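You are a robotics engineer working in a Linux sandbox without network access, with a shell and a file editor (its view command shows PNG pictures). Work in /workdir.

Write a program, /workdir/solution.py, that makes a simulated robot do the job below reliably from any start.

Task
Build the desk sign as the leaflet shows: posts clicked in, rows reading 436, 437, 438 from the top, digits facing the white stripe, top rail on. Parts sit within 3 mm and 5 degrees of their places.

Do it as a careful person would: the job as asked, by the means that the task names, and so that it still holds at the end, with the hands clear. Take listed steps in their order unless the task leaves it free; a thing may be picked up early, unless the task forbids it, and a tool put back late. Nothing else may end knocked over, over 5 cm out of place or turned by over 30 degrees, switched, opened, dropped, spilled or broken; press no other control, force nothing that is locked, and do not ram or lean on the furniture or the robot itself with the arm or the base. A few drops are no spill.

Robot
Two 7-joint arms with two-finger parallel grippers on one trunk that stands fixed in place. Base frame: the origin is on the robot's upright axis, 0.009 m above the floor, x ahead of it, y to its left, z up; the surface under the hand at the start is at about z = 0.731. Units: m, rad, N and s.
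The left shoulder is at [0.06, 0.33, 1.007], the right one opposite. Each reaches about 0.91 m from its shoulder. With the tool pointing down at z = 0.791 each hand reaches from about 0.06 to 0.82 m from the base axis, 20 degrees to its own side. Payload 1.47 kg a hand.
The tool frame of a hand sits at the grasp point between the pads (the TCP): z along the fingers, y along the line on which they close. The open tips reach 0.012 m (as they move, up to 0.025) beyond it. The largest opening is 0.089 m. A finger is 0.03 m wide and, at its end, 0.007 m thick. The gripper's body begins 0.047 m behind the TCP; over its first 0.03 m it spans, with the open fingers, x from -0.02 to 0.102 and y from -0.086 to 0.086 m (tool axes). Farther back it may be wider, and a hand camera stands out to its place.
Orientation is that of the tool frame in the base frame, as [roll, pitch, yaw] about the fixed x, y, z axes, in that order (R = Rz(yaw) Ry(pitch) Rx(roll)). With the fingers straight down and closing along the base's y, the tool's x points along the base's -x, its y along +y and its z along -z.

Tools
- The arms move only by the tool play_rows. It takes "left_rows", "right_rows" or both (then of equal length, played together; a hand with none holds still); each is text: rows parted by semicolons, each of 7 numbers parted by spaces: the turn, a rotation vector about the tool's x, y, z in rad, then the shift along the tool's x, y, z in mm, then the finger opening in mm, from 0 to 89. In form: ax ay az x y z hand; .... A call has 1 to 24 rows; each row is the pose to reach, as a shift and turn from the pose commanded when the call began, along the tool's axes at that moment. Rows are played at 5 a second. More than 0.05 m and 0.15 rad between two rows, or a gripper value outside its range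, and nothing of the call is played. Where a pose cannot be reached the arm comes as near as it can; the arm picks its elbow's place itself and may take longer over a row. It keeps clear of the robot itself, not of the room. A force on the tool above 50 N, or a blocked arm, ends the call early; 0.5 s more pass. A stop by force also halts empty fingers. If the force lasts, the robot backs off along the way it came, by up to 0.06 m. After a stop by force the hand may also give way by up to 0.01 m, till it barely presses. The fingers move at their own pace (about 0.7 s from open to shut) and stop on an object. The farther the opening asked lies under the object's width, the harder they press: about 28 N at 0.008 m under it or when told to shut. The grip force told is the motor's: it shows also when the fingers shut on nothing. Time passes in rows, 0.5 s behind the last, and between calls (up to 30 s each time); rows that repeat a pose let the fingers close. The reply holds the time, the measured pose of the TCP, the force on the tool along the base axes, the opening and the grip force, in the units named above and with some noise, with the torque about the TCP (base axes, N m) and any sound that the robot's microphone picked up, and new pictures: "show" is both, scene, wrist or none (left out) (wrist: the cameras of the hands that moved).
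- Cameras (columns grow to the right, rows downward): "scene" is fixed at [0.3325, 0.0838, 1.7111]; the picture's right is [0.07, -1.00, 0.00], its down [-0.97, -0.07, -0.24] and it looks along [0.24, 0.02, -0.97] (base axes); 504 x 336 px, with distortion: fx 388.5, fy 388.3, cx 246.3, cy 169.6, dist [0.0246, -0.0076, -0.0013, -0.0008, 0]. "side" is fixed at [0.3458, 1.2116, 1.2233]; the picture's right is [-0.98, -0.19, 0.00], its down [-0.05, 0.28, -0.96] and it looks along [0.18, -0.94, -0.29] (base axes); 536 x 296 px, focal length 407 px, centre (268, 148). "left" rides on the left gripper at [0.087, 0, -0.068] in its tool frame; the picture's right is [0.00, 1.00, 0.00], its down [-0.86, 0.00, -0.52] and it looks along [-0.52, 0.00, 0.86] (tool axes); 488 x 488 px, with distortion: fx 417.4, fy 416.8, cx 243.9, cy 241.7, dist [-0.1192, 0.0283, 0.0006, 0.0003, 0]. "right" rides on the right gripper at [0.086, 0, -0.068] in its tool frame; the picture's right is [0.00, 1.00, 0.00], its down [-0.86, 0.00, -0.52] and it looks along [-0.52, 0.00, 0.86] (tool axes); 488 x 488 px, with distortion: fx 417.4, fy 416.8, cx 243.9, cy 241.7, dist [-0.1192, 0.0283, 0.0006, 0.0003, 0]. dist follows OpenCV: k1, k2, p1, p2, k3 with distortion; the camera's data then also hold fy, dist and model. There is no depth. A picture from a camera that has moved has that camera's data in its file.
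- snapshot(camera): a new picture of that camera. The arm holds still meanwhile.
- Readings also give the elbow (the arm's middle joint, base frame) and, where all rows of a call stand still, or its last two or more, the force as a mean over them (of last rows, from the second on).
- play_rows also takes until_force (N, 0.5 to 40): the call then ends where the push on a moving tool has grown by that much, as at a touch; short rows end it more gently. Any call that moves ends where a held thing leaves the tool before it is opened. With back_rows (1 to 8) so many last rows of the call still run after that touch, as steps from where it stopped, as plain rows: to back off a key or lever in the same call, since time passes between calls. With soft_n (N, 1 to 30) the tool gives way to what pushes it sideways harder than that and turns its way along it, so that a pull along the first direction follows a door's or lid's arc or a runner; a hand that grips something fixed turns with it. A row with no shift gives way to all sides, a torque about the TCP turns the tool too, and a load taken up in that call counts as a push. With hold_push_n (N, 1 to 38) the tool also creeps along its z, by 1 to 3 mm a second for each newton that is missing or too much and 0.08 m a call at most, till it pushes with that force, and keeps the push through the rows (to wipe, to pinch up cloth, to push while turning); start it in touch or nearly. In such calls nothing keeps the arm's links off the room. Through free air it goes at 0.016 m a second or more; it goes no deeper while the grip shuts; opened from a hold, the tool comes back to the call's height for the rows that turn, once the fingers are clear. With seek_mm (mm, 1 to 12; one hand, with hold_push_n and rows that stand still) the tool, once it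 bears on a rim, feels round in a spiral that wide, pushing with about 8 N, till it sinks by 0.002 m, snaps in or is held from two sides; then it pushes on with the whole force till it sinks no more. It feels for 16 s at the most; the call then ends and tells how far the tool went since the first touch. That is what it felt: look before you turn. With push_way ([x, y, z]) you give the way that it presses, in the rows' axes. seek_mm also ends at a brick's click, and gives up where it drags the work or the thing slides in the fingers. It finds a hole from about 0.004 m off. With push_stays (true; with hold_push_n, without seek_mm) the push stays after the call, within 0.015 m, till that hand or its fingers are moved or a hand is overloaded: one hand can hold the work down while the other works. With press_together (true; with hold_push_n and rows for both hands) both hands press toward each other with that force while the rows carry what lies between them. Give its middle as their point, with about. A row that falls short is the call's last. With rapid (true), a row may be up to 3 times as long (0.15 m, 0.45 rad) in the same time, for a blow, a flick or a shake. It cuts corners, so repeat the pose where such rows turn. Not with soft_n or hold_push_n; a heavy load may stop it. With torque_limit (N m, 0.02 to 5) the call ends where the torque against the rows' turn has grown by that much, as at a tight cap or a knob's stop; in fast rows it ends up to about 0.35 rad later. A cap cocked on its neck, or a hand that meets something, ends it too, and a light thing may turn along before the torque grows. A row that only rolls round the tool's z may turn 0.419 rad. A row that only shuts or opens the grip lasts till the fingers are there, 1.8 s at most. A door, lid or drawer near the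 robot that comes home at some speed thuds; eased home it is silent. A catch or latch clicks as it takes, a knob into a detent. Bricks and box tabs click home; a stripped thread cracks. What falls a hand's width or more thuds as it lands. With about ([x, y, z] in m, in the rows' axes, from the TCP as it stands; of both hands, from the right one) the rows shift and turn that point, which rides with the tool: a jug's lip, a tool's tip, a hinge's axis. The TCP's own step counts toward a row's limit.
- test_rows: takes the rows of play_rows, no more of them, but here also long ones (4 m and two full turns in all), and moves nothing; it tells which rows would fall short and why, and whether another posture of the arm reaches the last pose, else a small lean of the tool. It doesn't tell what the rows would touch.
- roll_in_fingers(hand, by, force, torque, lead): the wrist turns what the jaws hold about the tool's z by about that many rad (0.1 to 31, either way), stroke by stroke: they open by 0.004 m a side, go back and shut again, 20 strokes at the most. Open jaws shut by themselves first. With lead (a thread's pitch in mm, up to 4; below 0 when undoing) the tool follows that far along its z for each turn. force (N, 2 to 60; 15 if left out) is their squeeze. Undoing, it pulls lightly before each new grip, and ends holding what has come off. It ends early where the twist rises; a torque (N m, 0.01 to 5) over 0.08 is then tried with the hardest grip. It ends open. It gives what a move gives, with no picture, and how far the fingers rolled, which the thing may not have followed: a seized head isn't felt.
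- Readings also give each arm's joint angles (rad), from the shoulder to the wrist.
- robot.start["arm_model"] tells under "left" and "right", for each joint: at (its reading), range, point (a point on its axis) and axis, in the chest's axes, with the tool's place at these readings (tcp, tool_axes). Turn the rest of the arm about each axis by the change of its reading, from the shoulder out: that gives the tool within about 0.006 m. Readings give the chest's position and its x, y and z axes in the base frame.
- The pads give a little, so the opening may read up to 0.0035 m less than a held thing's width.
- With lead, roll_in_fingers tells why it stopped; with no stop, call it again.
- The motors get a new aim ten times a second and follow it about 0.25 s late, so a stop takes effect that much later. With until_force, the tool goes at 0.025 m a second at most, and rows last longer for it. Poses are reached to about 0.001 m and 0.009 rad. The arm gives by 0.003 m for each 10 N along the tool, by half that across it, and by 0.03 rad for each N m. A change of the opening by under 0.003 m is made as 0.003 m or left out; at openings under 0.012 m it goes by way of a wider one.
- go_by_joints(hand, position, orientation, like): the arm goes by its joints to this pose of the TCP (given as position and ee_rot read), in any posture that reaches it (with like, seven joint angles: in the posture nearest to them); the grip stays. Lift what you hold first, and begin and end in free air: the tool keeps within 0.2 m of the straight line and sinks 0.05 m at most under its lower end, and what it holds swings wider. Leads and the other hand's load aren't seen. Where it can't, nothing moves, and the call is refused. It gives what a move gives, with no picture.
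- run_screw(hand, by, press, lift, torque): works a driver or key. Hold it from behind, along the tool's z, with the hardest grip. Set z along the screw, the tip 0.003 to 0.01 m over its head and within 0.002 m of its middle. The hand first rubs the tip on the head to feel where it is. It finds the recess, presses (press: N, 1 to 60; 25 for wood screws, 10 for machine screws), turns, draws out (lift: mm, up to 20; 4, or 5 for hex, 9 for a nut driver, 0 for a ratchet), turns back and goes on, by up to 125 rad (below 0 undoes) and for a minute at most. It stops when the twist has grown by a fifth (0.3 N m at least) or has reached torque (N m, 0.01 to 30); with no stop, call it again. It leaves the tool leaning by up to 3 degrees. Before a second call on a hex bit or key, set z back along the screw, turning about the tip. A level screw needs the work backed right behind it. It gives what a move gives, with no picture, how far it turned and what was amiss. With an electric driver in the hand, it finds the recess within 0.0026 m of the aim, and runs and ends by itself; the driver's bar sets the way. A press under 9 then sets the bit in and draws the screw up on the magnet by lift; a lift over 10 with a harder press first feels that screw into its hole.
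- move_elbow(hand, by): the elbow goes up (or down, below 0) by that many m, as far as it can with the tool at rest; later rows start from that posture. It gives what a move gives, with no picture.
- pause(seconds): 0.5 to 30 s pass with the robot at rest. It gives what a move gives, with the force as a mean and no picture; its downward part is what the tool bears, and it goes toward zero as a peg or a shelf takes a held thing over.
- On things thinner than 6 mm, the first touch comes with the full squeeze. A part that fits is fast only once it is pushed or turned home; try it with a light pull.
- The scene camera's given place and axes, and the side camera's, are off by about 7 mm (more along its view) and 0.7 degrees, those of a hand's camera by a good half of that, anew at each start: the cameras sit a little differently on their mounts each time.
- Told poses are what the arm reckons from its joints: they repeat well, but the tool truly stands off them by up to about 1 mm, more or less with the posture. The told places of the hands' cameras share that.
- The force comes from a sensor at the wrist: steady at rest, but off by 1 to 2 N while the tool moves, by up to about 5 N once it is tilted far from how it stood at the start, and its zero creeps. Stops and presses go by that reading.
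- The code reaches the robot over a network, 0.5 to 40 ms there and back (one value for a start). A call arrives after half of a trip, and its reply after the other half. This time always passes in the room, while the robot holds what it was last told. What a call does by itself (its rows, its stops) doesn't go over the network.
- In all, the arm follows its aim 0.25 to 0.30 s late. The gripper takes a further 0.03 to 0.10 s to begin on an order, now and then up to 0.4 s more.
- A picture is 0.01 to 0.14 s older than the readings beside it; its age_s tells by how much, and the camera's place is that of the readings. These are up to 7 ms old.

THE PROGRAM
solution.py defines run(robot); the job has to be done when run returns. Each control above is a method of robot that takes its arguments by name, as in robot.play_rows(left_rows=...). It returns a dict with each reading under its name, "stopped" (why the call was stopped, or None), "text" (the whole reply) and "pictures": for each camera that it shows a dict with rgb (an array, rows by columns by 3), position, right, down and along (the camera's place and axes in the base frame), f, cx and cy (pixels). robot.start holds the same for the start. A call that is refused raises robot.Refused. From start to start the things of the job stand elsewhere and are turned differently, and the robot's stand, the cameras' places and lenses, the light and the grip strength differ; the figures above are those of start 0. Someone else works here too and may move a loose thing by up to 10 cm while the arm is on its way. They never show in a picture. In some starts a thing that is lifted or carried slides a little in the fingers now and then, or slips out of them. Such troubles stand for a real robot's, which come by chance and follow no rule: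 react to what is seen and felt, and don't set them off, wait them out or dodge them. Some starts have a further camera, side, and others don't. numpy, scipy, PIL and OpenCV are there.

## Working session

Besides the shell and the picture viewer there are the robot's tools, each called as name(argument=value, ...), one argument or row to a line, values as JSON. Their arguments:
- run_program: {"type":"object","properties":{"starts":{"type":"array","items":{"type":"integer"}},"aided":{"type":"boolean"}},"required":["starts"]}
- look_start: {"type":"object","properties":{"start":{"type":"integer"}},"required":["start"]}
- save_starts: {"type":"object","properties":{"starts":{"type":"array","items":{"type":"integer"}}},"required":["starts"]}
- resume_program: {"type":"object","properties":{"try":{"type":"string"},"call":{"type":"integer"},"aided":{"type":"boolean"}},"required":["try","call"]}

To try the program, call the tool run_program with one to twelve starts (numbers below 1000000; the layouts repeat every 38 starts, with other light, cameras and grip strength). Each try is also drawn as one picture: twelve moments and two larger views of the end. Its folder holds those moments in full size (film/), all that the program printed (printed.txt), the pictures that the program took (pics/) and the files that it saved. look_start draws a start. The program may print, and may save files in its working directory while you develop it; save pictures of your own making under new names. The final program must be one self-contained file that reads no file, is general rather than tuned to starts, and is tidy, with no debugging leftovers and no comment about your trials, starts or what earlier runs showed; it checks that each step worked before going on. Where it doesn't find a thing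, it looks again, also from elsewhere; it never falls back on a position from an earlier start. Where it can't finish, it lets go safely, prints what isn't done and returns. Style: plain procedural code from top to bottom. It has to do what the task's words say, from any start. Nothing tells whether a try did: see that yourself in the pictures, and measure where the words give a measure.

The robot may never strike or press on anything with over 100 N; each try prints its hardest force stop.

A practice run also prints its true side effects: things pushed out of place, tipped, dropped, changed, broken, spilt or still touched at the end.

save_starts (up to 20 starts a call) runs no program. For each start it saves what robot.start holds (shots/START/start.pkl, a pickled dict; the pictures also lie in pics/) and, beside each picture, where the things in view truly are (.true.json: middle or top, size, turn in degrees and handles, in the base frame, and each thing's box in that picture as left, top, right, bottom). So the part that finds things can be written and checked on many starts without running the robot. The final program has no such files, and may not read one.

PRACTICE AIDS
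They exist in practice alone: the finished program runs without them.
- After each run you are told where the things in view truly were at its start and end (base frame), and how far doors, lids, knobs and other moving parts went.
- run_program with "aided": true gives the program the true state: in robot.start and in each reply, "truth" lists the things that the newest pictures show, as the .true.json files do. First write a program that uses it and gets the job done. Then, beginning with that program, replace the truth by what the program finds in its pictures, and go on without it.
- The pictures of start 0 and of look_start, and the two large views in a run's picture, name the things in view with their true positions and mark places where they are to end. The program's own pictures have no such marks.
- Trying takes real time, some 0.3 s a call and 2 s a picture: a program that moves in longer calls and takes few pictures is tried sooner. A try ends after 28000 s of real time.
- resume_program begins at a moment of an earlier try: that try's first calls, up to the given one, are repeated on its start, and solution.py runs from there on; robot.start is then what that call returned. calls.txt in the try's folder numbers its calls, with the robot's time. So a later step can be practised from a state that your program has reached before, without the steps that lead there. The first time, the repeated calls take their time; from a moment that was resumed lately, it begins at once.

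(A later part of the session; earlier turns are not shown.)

```bash
cd /workdir; ls -la; cat base1.py; cat lib0.py; cat kin0.py; cat reach0.py; cat show.py; ls runs
```

```text
total 56
drwxr-xr-x  7 agent agent 4096 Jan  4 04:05 .
drwxr-xr-x 22 root  root  4096 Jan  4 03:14 ..
-rw-r--r--  1 agent agent 2765 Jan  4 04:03 base1.py
-rw-r--r--  1 agent agent 1376 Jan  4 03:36 kin0.py
-rw-r--r--  1 agent agent 1004 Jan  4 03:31 lib0.py
drwxr-xr-x  2 agent agent 4096 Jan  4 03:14 pics
-rw-r--r--  1 agent agent 1007 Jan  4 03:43 reach0.py
drwxr-xr-x 21 agent agent 4096 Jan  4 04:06 runs
drwxr-xr-x 40 agent agent 4096 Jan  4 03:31 shots
-rw-r--r--  1 agent agent  551 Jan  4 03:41 show.py
-rw-r--r--  1 agent agent 5078 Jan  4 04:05 solution.py
drwxr-xr-x  3 agent agent 4096 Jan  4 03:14 start0
drwxr-xr-x  2 agent agent 4096 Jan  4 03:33 v
import numpy as np, pickle, json
from scipy.spatial.transform import Rotation as Rot
np.set_printoptions(precision=4, suppress=True, linewidth=200)
Ry = lambda a: Rot.from_euler("y", a, degrees=True).as_matrix()
Rx = lambda a: Rot.from_euler("x", a, degrees=True).as_matrix()
Rz = lambda a: Rot.from_euler("z", a, degrees=True).as_matrix()
DOWN = np.diag([-1., 1., -1.])
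S = {}
shots = []
def pose(h):
    r = S["r"]
    return np.array(r[h + "_position"]), Rot.from_euler("xyz", r[h + "_ee_rot"]).as_matrix()
def init(robot):
    S["robot"] = robot; S["r"] = robot.start
    for h in ("left", "right"):
        S[h] = pose(h); S[h + "g"] = 89
def report(h, tag=""):
    p1, R1 = pose(h); r = S["r"]; p, R = S[h]
    extra = [l[:60] for l in r["text"].split("\n") if not l.startswith(("left", "right", "chest", "t:", "stops so"))]
    print(tag, h, "t", r["t"], p1, "err", np.round((p1 - p) * 1000, 1), np.round(1000 * Rot.from_matrix(R1 @ R.T).as_rotvec()), "F", r[h + "_contact_force"], "T", r[h + "_wrist_torque"], "w", r[h + "_gripper_width"], r[h + "_grip_force"], extra)
def move(h, p=None, R=None, g=None, step=0.04, hold=0, quiet=False, **kw):
    p0, R0 = S[h]
    p = p0 if p is None else np.array(p, float); R = R0 if R is None else R
    if g is not None: S[h + "g"] = g
    d = R0.T @ (p - p0); w = Rot.from_matrix(R0.T @ R).as_rotvec()
    n = int(max(1, np.ceil(np.linalg.norm(d) / step), np.ceil(np.linalg.norm(w) / 0.14)))
    n = min(n, 24 - hold)
    rows = "; ".join(" ".join("%.4f" % v for v in [*(w * min(k, n) / n), *(d * 1000 * min(k, n) / n), S[h + "g"]]) for k in range(1, n + 1 + hold))
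    S["r"] = S["robot"].play_rows(**{h + "_rows": rows}, **kw)
    S[h] = (p, R)
    if not quiet or S["r"]["stopped"]: report(h)
    if S["r"]["stopped"] or np.linalg.norm(pose(h)[0] - p) > 0.004 or "hold_push_n" in kw: S[h] = pose(h)
    return S["r"]
def settle(h, n=2):
    tgt = S[h]
    for _ in range(n):
        S[h] = pose(h); move(h, *tgt)
def joints(h, p, R, like=None):
    kw = {} if like is None else {"like": list(like)}
    S["r"] = S["robot"].go_by_joints(hand=h, position=list(p), orientation=list(Rot.from_matrix(R).as_euler("xyz")), **kw)
    S[h] = (np.array(p, float), R); report(h, "J")
def snap(c, tag=""):
    r = S["robot"].snapshot(camera=c)
    shots.append(dict(cam=c, tag=tag, pic=r["pictures"][c], truth=r.get("truth"), r={k: v for k, v in S["r"].items() if k != "pictures"}))
    pickle.dump(shots, open("shots.pkl", "wb"))
    return r
def board(T):
    p = np.array(sorted([t["centre"] for t in T if "post" in t["name"]], key=lambda c: -c[1]))
    L = np.linalg.norm(p[0] - p[3]); ey = (p[0] - p[3]) / L; ey[2] = 0; ex = np.array([ey[1], -ey[0], 0])
    return p.mean(0), np.array([ex, ey, [0, 0, 1]]).T, L / 0.45, p
import cv2, numpy as np, pickle, json
def load(s): return pickle.load(open(f'/workdir/shots/{s}/start.pkl','rb'))
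def truth(s):
    out={}
    import glob
    for f in glob.glob(f'/workdir/shots/{s}/pics/*.true.json'):
        for t in json.load(open(f))['things']:
            out[(t['name'],tuple(t['centre']))]=t
    return list(out.values())
def project(p,P):
    P=np.asarray(P,float); d=P-p['position']
    x=d@p['right']; y=d@p['down']; z=d@p['along']
    x=x/z;y=y/z
    if 'dist' in p:
        k1,k2,p1,p2,k3=p['dist']; r2=x*x+y*y; g=1+k1*r2+k2*r2*r2+k3*r2**3
        x,y=x*g+2*p1*x*y+p2*(r2+2*x*x), y*g+p1*(r2+2*y*y)+2*p2*x*y
    return np.stack([p['f']*x+p['cx'], p.get('fy',p['f'])*y+p['cy']],-1)
def ortho(p,z,x0=0.35,x1=0.85,y0=-0.35,y1=0.5,res=0.001):
    xs=np.arange(x1,x0,-res); ys=np.arange(y1,y0,-res)
    X,Y=np.meshgrid(xs,ys,indexing='ij')
    uv=project(p,np.stack([X,Y,np.full_like(X,z)],-1)).astype(np.float32)
    return cv2.remap(p['rgb'],uv[...,0],uv[...,1],cv2.INTER_CUBIC)
import numpy as np
from scipy.spatial.transform import Rotation as Rot
from lib0 import *
def rot(a,t):
    K=np.array([[0,-a[2],a[1]],[a[2],0,-a[0]],[-a[1],a[0],0]]); return np.eye(3)+np.sin(t)*K+(1-np.cos(t))*K@K
def fk(m,q,chest):
    R=np.eye(3); t=np.array(chest,float); P=[];A=[]
    for p,a,q0,qi in zip(np.array(m['point']),np.array(m['axis']),m['at'],q):
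        a=a/np.linalg.norm(a)
        P.append(R@p+t);A.append(R@a)
        Ri=rot(a,qi-q0); t=t+R@(p-Ri@p); R=R@Ri
    return R@np.array(m['tcp'])+t, R@np.array(m['tool_axes']).T, np.array(P),np.array(A)
if __name__=='__main__':
    np.set_printoptions(precision=4,suppress=True,linewidth=200)
    for s in (0,1,2,5):
        st=load(s)
        for h in ('left','right'):
            m=st['arm_model'][h]
            p,R,P,A=fk(m,np.zeros(7),st['chest position'])
            if s==0: print(p,R,P,A,sep='\n')
            print(s,h,st[h+'_position'],st[h+'_ee_rot'],st[h+'_joint angles'],st['chest position'], p)
    st=load(0)
    print(fk(st['arm_model']['left'],[-0.337, 1.59, 1.763, 1.285, -1.644, 1.751, -2.197],st['chest position'])[:2])
    for s in range(38):
        st=load(s); print(s,st['left_position'],st['right_position'],np.round(st['left_ee_rot'],1),np.round(st['right_ee_rot'],1),st['left_joint angles'][6],st['right_joint angles'][6], list(st['pictures']), round(st['pictures']['left']['f']))
from lib0 import *
exec(open('base1.py').read())
def stretch(h,p,R):
    sh=np.array([0.06,0.33 if h=='left' else -0.33,1.007])
    d=p-0.2468*R[:,2]-sh; a=d@R[:,2]; r=np.sqrt(d@d-a*a)
    return np.hypot(a,r-0.076)
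def minlean(h,tip,B,kind,lim=0.635):
    sg=1 if h=='left' else -1
    for th in range(0,65,5):
        R=B@(Rx(-sg*th)@Rz(90*sg)@DOWN if kind=='face' else Ry(-th)@DOWN)
        if stretch(h,tip-0.018*R[:,2],R)<lim: return th
    return 99
for s in range(38):
    T=truth(s); o,B,sc,p=board(T)
    foot=o+B@np.array([-0.018,0,-0.05])*sc
    out=f"{s:2d} {sc:.2f} {foot[:2]} "
    for kind in('face','edge'):
        out+=f"| {kind} "
        for h in('left','right'):
            out+=h[0]+':'+','.join('%2d'%minlean(h,foot+B@np.array([0,y,0.128+0.04])*sc,B,kind) for y in(0.05,0,-0.05))+' '
        out+=' pick own '+','.join('%2d'%minlean(h,o+B@np.array([-0.073,y,-0.025])*sc,B,kind) for h,y in(('left',0.142),('right',-0.2),('right',-0.258),('left',-0.258),('right',0.2)))
    print(out)
import sys,pickle,cv2,numpy as np
S=pickle.load(open(sys.argv[1]+'/shots.pkl','rb'))
idx=[int(a) for a in sys.argv[2:]] or range(len(S))
ims=[]
for i in idx:
    im=S[i]['pic']['rgb'][...,::-1]
    if S[i]['cam'] in('left','right'): im=im[::-1,::-1]
    im=cv2.resize((255*(im/255.)**0.75).astype(np.uint8),(488,488)); cv2.putText(im,f"{i} {S[i]['tag']}",(5,480),0,0.7,(0,255,255),2); ims.append(im)
n=3 if len(ims)>4 else 2
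while len(ims)%n: ims.append(ims[0]*0)
cv2.imwrite('v/a.png',np.vstack([np.hstack(ims[i:i+n]) for i in range(0,len(ims),n)]))
003_start0
004_start38
005_start0
006_start38
007_start38
008_start38
009_start38
010_start0
010_start10
010_start12
010_start14
010_start15
010_start17
010_start18
010_start19
010_start20
010_start22
010_start33
010_start6
```

```bash
cd /workdir; cat solution.py | tail -80; cat shots/0/pics/000_scene.true.json | head -c 5000
```

```text
        S[h] = pose(h); S[h + "g"] = 89
def report(h, tag=""):
    p1, R1 = pose(h); r = S["r"]; p, R = S[h]
    extra = [l[:60] for l in r["text"].split("\n") if not l.startswith(("left", "right", "chest", "t:", "stops so"))]
    print(tag, h, "t", r["t"], p1, "err", np.round((p1 - p) * 1000, 1), np.round(1000 * Rot.from_matrix(R1 @ R.T).as_rotvec()), "F", r[h + "_contact_force"], "T", r[h + "_wrist_torque"], "w", r[h + "_gripper_width"], r[h + "_grip_force"], extra)
def move(h, p=None, R=None, g=None, step=0.04, hold=0, quiet=False, **kw):
    p0, R0 = S[h]
    p = p0 if p is None else np.array(p, float); R = R0 if R is None else R
    if g is not None: S[h + "g"] = g
    d = R0.T @ (p - p0); w = Rot.from_matrix(R0.T @ R).as_rotvec()
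    n = int(max(1, np.ceil(np.linalg.norm(d) / step), np.ceil(np.linalg.norm(w) / 0.14)))
    n = min(n, 24 - hold)
    rows = "; ".join(" ".join("%.4f" % v for v in [*(w * min(k, n) / n), *(d * 1000 * min(k, n) / n), S[h + "g"]]) for k in range(1, n + 1 + hold))
    S["r"] = S["robot"].play_rows(**{h + "_rows": rows}, **kw)
    S[h] = (p, R)
    if not quiet or S["r"]["stopped"]: report(h)
    if S["r"]["stopped"] or np.linalg.norm(pose(h)[0] - p) > 0.004 or "hold_push_n" in kw: S[h] = pose(h)
    return S["r"]
def settle(h, n=2):
    tgt = S[h]
    for _ in range(n):
        S[h] = pose(h); move(h, *tgt)
def joints(h, p, R, like=None):
    kw = {} if like is None else {"like": list(like)}
    S["r"] = S["robot"].go_by_joints(hand=h, position=list(p), orientation=list(Rot.from_matrix(R).as_euler("xyz")), **kw)
    S[h] = (np.array(p, float), R); report(h, "J")
def snap(c, tag=""):
    r = S["robot"].snapshot(camera=c)
    shots.append(dict(cam=c, tag=tag, pic=r["pictures"][c], truth=r.get("truth"), r={k: v for k, v in S["r"].items() if k != "pictures"}))

    return r
def board(T):
    p = np.array(sorted([t["centre"] for t in T if "post" in t["name"]], key=lambda c: -c[1]))
    L = np.linalg.norm(p[0] - p[3]); ey = (p[0] - p[3]) / L; ey[2] = 0; ex = np.array([ey[1], -ey[0], 0])
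    return p.mean(0), np.array([ex, ey, [0, 0, 1]]).T, L / 0.45, p
def run(robot):
    init(robot)
    T = robot.start["truth"]
    o, B, s, posts = board(T)
    foot = o + B @ np.array([-0.018, 0, -0.0502]) * s
    at = lambda x, y, z: foot + B @ np.array([x, y, z]) * s
    joints("right", [0.35, -0.35, 1.08], Rz(-60) @ DOWN, like=[0, -0.4, 0, 2, 0, 1.4, -2])
    h = "left"
    joints(h, at(-0.1, 0.2, 0.25), Rz(60) @ DOWN, like=[0, 0, 0, 2, 0, 1.4, -2])
    slots = [(-0.128, 0.142), (-0.128, 0.2), (-0.128, 0.258), (-0.055, 0.142), (-0.055, 0.2), (-0.055, 0.258)]
    gone = set(); out = []
    def rel(r, near):
        p, R = pose(h)
        ts = [t for t in r["truth"] if "tile" in t["name"]]
        t = min(ts, key=lambda t: np.linalg.norm(t["centre"] - near))
        return np.round(1000 * R.T @ (t["centre"] - p), 1), t["tilt"], t["yaw"]
    for n in range(13):
        free = [k for k in range(6) if k not in gone]
        k = free[n % len(free)]
        R = B @ Rx(-15) @ Rz(90) @ DOWN
        top = at(*slots[k], 0.018)
        off = np.array([0, 0, -0.018]) - 0.025 * R[:, 2]
        move(h, top + off + [0, 0, 0.17], R, g=22, quiet=True)
        move(h, top + off + [0, 0, 0.03], R, quiet=True)
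        move(h, top + off, R, step=0.005, quiet=True)
        move(h, g=0, quiet=True); pick = pose(h); t0 = S["r"]["t"]
        a = np.round(1000 * pick[1].T @ (at(*slots[k], -0.002) - pick[0]), 1)
        lost = False
        for tgt, st in ((top + off + [0, 0, 0.17], 0.04), (at(0, 0.03, 0.18) + off, 0.04), (at(0, 0.03, 0.172) + off, 0.002), (None, 0), (top + off + [0, 0, 0.17], 0.04), (top + off + [0, 0, 0.02], 0.04)):
            if tgt is None:
                b = rel(snap(h), at(0, 0.03, 0.15))
                if np.linalg.norm(b[0] - a) > 2.2 or b[1] > 1: print("SLID", n, "from", a, "to", b)
                continue
            r = move(h, tgt, R, step=st, quiet=True)
            if r["stopped"]:
                lost = True; break
        if not lost:
            b = rel(snap(h), top)
            if np.linalg.norm(b[0] - a) > 2.2 or b[1] > 1: print("SLID2", n, "from", a, "to", b); gone.add(k)
            move(h, top + off + [0, 0, 0.003], R, step=0.003, quiet=True, until_force=4)
        else:
            print("LOST", n, "after", round(S["r"]["t"] - t0, 1)); gone.add(k)
        move(h, g=22, quiet=True)
        move(h, S[h][0] + [0, 0, 0.1], quiet=True)
        if len(gone) == 6: break
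{"time_s": 0.0, "things": [{"name": "number four tile", "centre": [0.547, 0.296, 0.76], "size": [0.042, 0.006, 0.038], "yaw": -93.0, "tilt": 0, "foot_top_z": [0.741, 0.779], "box": [152, 170, 172, 177]}, {"name": "number three tile", "centre": [0.619, 0.349, 0.76], "size": [0.042, 0.006, 0.038], "yaw": -93.0, "tilt": 0, "foot_top_z": [0.741, 0.779], "box": [134, 140, 155, 148]}, {"name": "number eight tile", "centre": [0.528, -0.086, 0.76], "size": [0.042, 0.006, 0.038], "yaw": -93.0, "tilt": 0, "foot_top_z": [0.741, 0.779], "box": [306, 188, 325, 194]}, {"name": "number four tile", "centre": [0.614, 0.238, 0.76], "size": [0.042, 0.006, 0.038], "yaw": -93.0, "tilt": 0, "foot_top_z": [0.741, 0.779], "box": [179, 145, 197, 152]}, {"name": "number three tile", "centre": [0.531, -0.031, 0.76], "size": [0.042, 0.006, 0.038], "yaw": -93.0, "tilt": 0, "foot_top_z": [0.741, 0.779], "box": [284, 184, 303, 192]}, {"name": "number seven tile", "centre": [0.598, -0.09, 0.76], "size": [0.042, 0.006, 0.038], "yaw": -93.0, "tilt": 0, "foot_top_z": [0.741, 0.779], "box": [307, 160, 327, 167]}, {"name": "number four tile", "centre": [0.595, -0.145, 0.76], "size": [0.042, 0.006, 0.038], "yaw": -93.0, "tilt": 0, "foot_top_z": [0.741, 0.779], "box": [329, 162, 350, 170]}, {"name": "number three tile", "centre": [0.544, 0.241, 0.76], "size": [0.042, 0.006, 0.038], "yaw": -93.0, "tilt": 0, "foot_top_z": [0.741, 0.779], "box": [175, 172, 194, 179]}, {"name": "number six tile", "centre": [0.617, 0.293, 0.76], "size": [0.042, 0.006, 0.038], "yaw": -93.0, "tilt": 0, "foot_top_z": [0.741, 0.779], "box": [156, 143, 176, 150]}, {"name": "sign top rail", "centre": [0.514, 0.089, 0.748], "size": [0.165, 0.021, 0.015], "yaw": 88.0, "tilt": 0, "foot_top_z": [0.741, 0.756], "box": [211, 185, 277, 201]},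 {"name": "grooved post", "centre": [0.688, 0.314, 0.81], "size": [0.013, 0.015, 0.137], "yaw": -93.0, "tilt": 0, "foot_top_z": [0.742, 0.879], "box": [149, 99, 165, 124]}, {"name": "grooved post", "centre": [0.685, 0.256, 0.81], "size": [0.013, 0.015, 0.137], "yaw": -93.0, "tilt": 0, "foot_top_z": [0.742, 0.879], "box": [174, 102, 188, 126]}, {"name": "grooved post", "centre": [0.669, -0.059, 0.81], "size": [0.013, 0.015, 0.137], "yaw": -93.0, "tilt": 0, "foot_top_z": [0.742, 0.879], "box": [303, 117, 317, 139]}, {"name": "grooved post", "centre": [0.667, -0.117, 0.81], "size": [0.013, 0.015, 0.137], "yaw": -93.0, "tilt": 0, "foot_top_z": [0.742, 0.879], "box": [325, 120, 342, 142]}, {"name": "number two tile", "centre": [0.549, 0.352, 0.76], "size": [0.042, 0.006, 0.038], "yaw": -93.0, "tilt": 0, "foot_top_z": [0.741, 0.779], "box": [129, 167, 150, 174]}, {"name": "filler cap", "centre": [0.498, -0.301, 0.74], "size": [0.032, 0.032, 0.017], "yaw": 87.0, "tilt": 0, "foot_top_z": [0.731, 0.748], "box": [392, 203, 407, 212]}]}
```

```bash
cd /workdir; python show.py runs/006_start38 ; cp v/a.png v/a6.png; python show.py runs/009_start38; cp v/a.png v/a9.png; python -c "
import cv2
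for n in ('a6','a9'): print(cv2.imread(f'v/{n}.png').shape)"; ls runs/006_start38 runs/003_start0 runs/003_start0/pics
```

```text
(2928, 1464, 3)
(2440, 1464, 3)
runs/003_start0:
calls.txt
film
film.png
pics
printed.txt
shots.pkl
solution.py

runs/003_start0/pics:
000_left.json
000_left.png
000_right.json
000_right.png
000_scene.json
000_scene.png
000_side.json
000_side.png
002_left.json
002_left.png
004_left.json
004_left.png
007_left.json
007_left.png
009_left.json
009_left.png
011_left.json
011_left.png
013_left.json
013_left.png
016_left.json
016_left.png
019_left.json
019_left.png
021_left.json
021_left.png
024_left.json
024_left.png
026_left.json
026_left.png
028_left.json
028_left.png
029_side.json
029_side.png
030_scene.json
030_scene.png

runs/006_start38:
calls.txt
film
film.png
pics
printed.txt
shots.pkl
solution.py
```

View /workdir/start0/pics/000_scene.png

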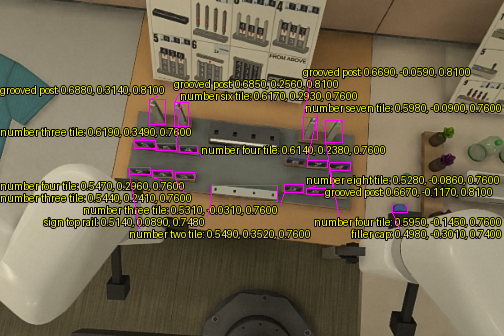

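View /workdir/v/a9.png

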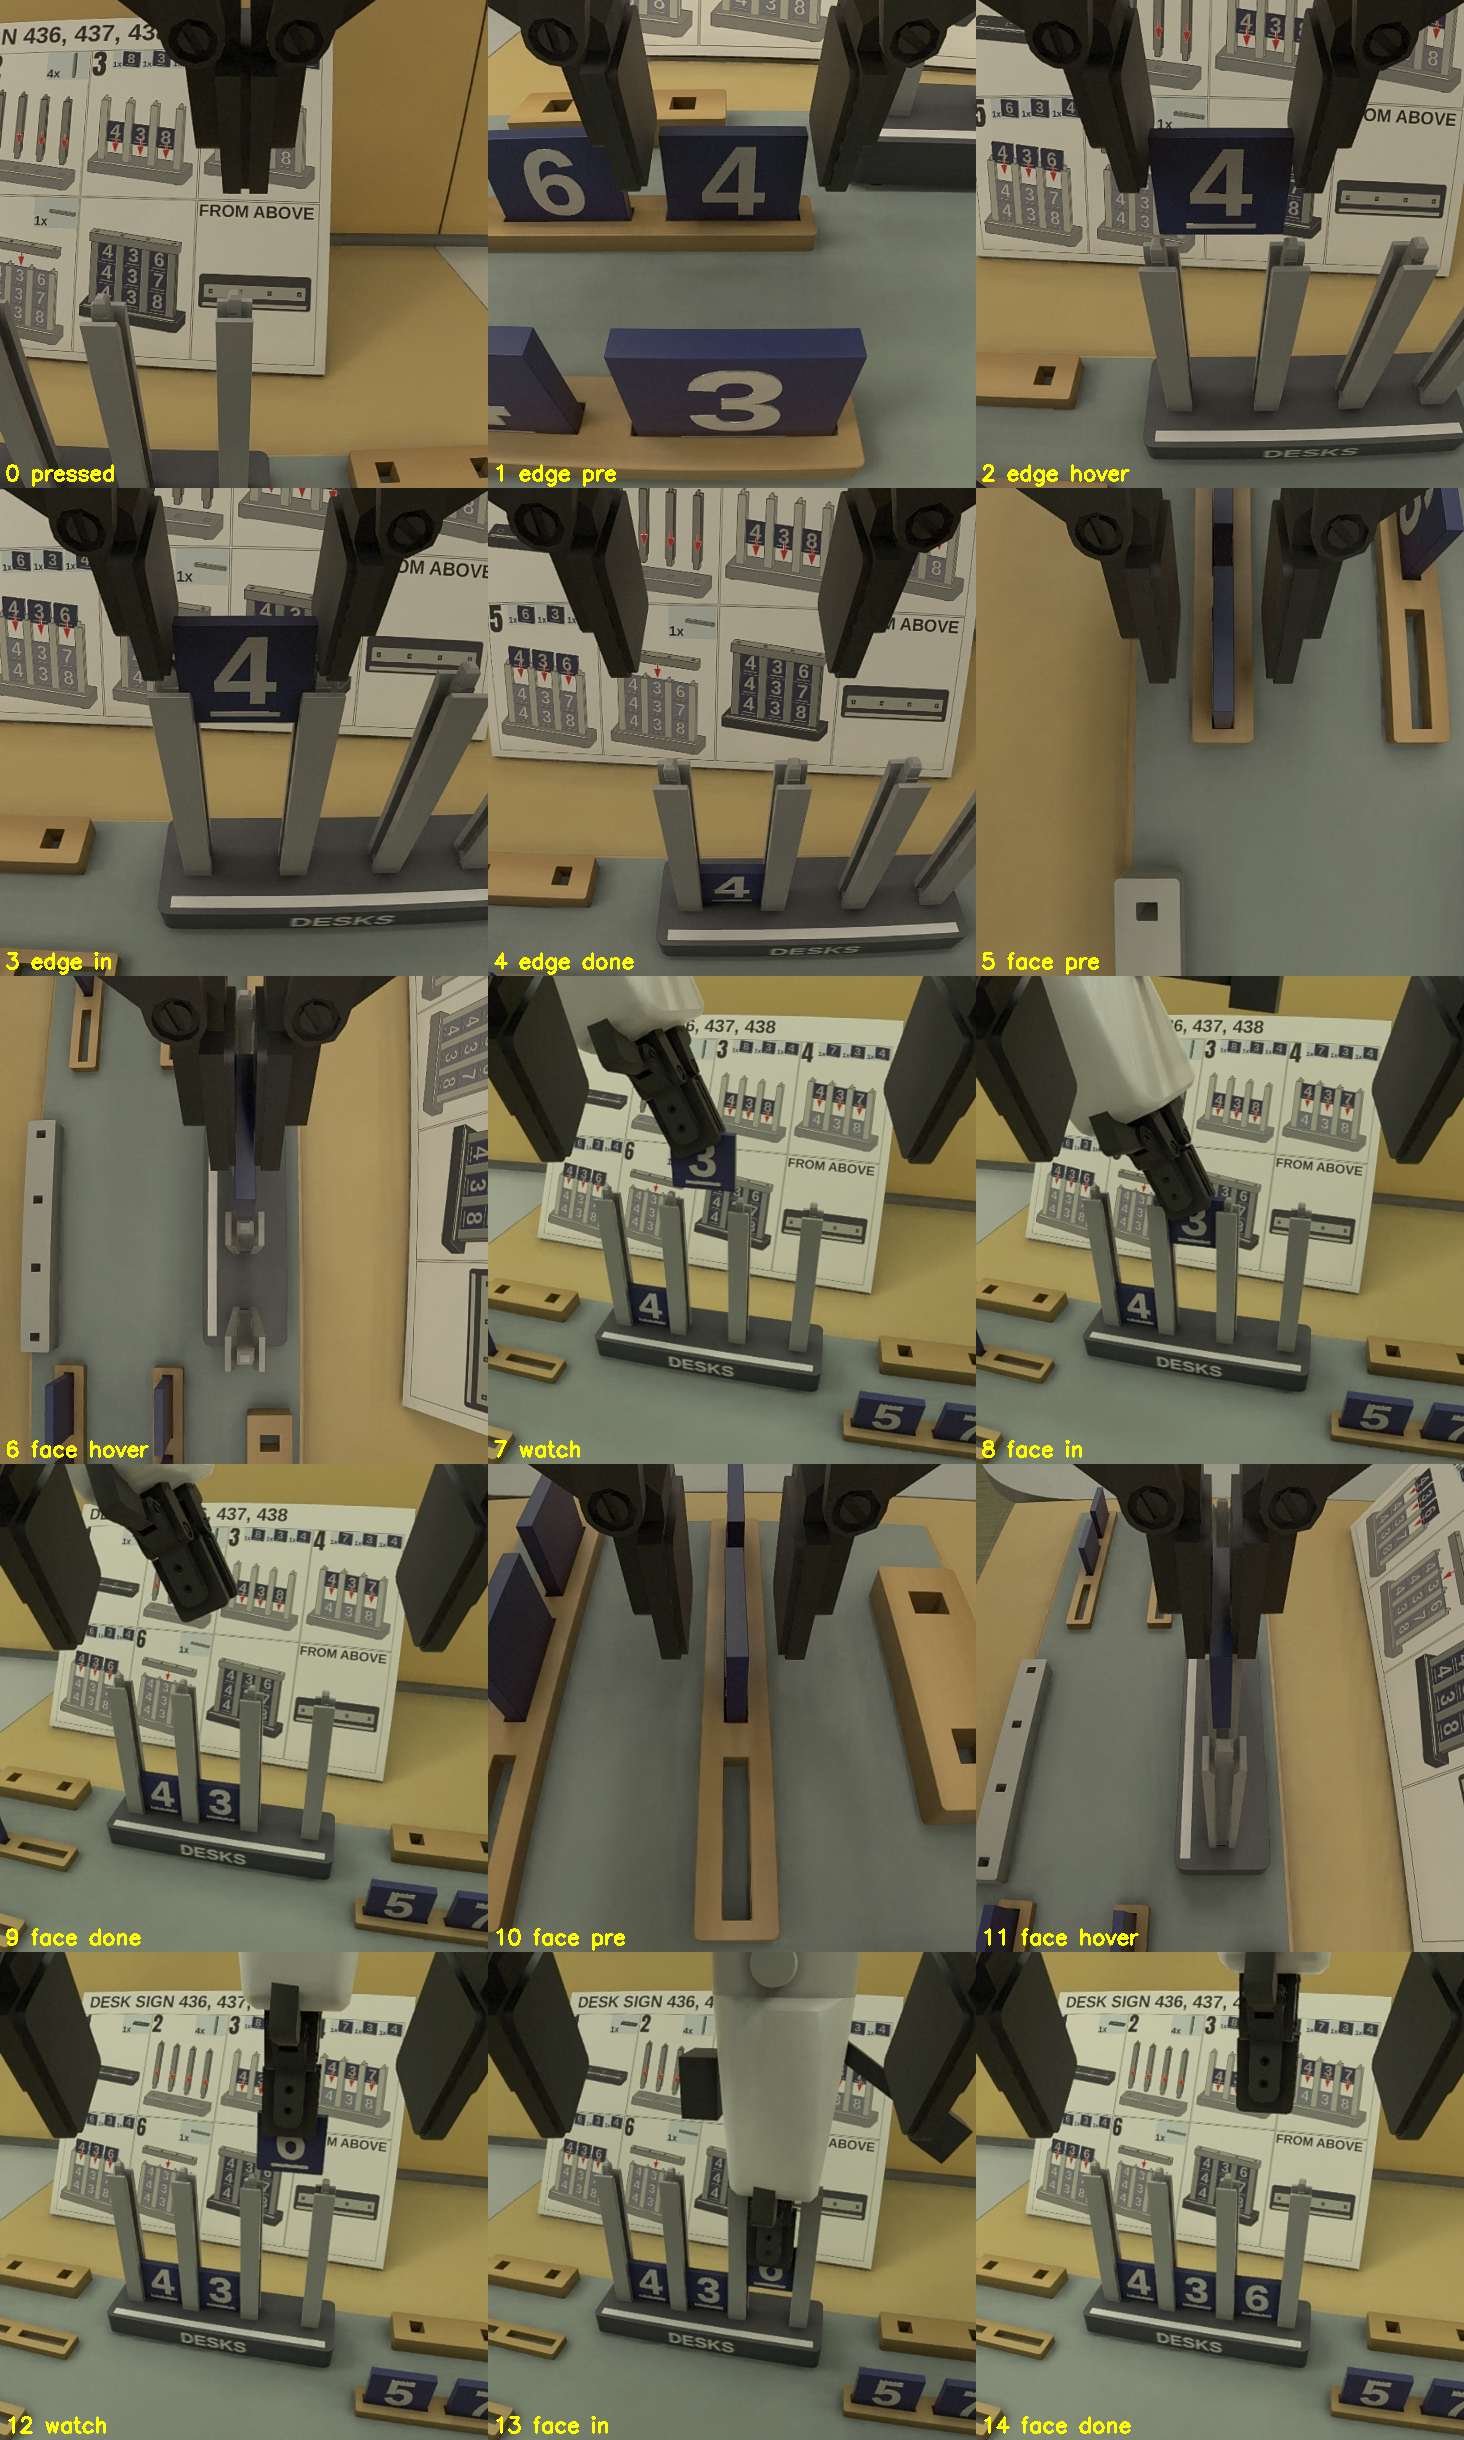

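```bash
cd /workdir; python - <<'E'
import cv2,glob,numpy as np
fs=sorted(glob.glob('runs/003_start0/pics/0*_left.png'))[1:]
ims=[cv2.imread(f)[::-1,::-1].copy() for f in fs]
for i,im in enumerate(ims): cv2.putText(im,fs[i][-12:-9],(5,480),0,0.7,(0,255,255),2)
cv2.imwrite('v/a.png',np.vstack([np.hstack(ims[i:i+4]) for i in range(0,12,4)]))
E
```

```text
(no output)
```

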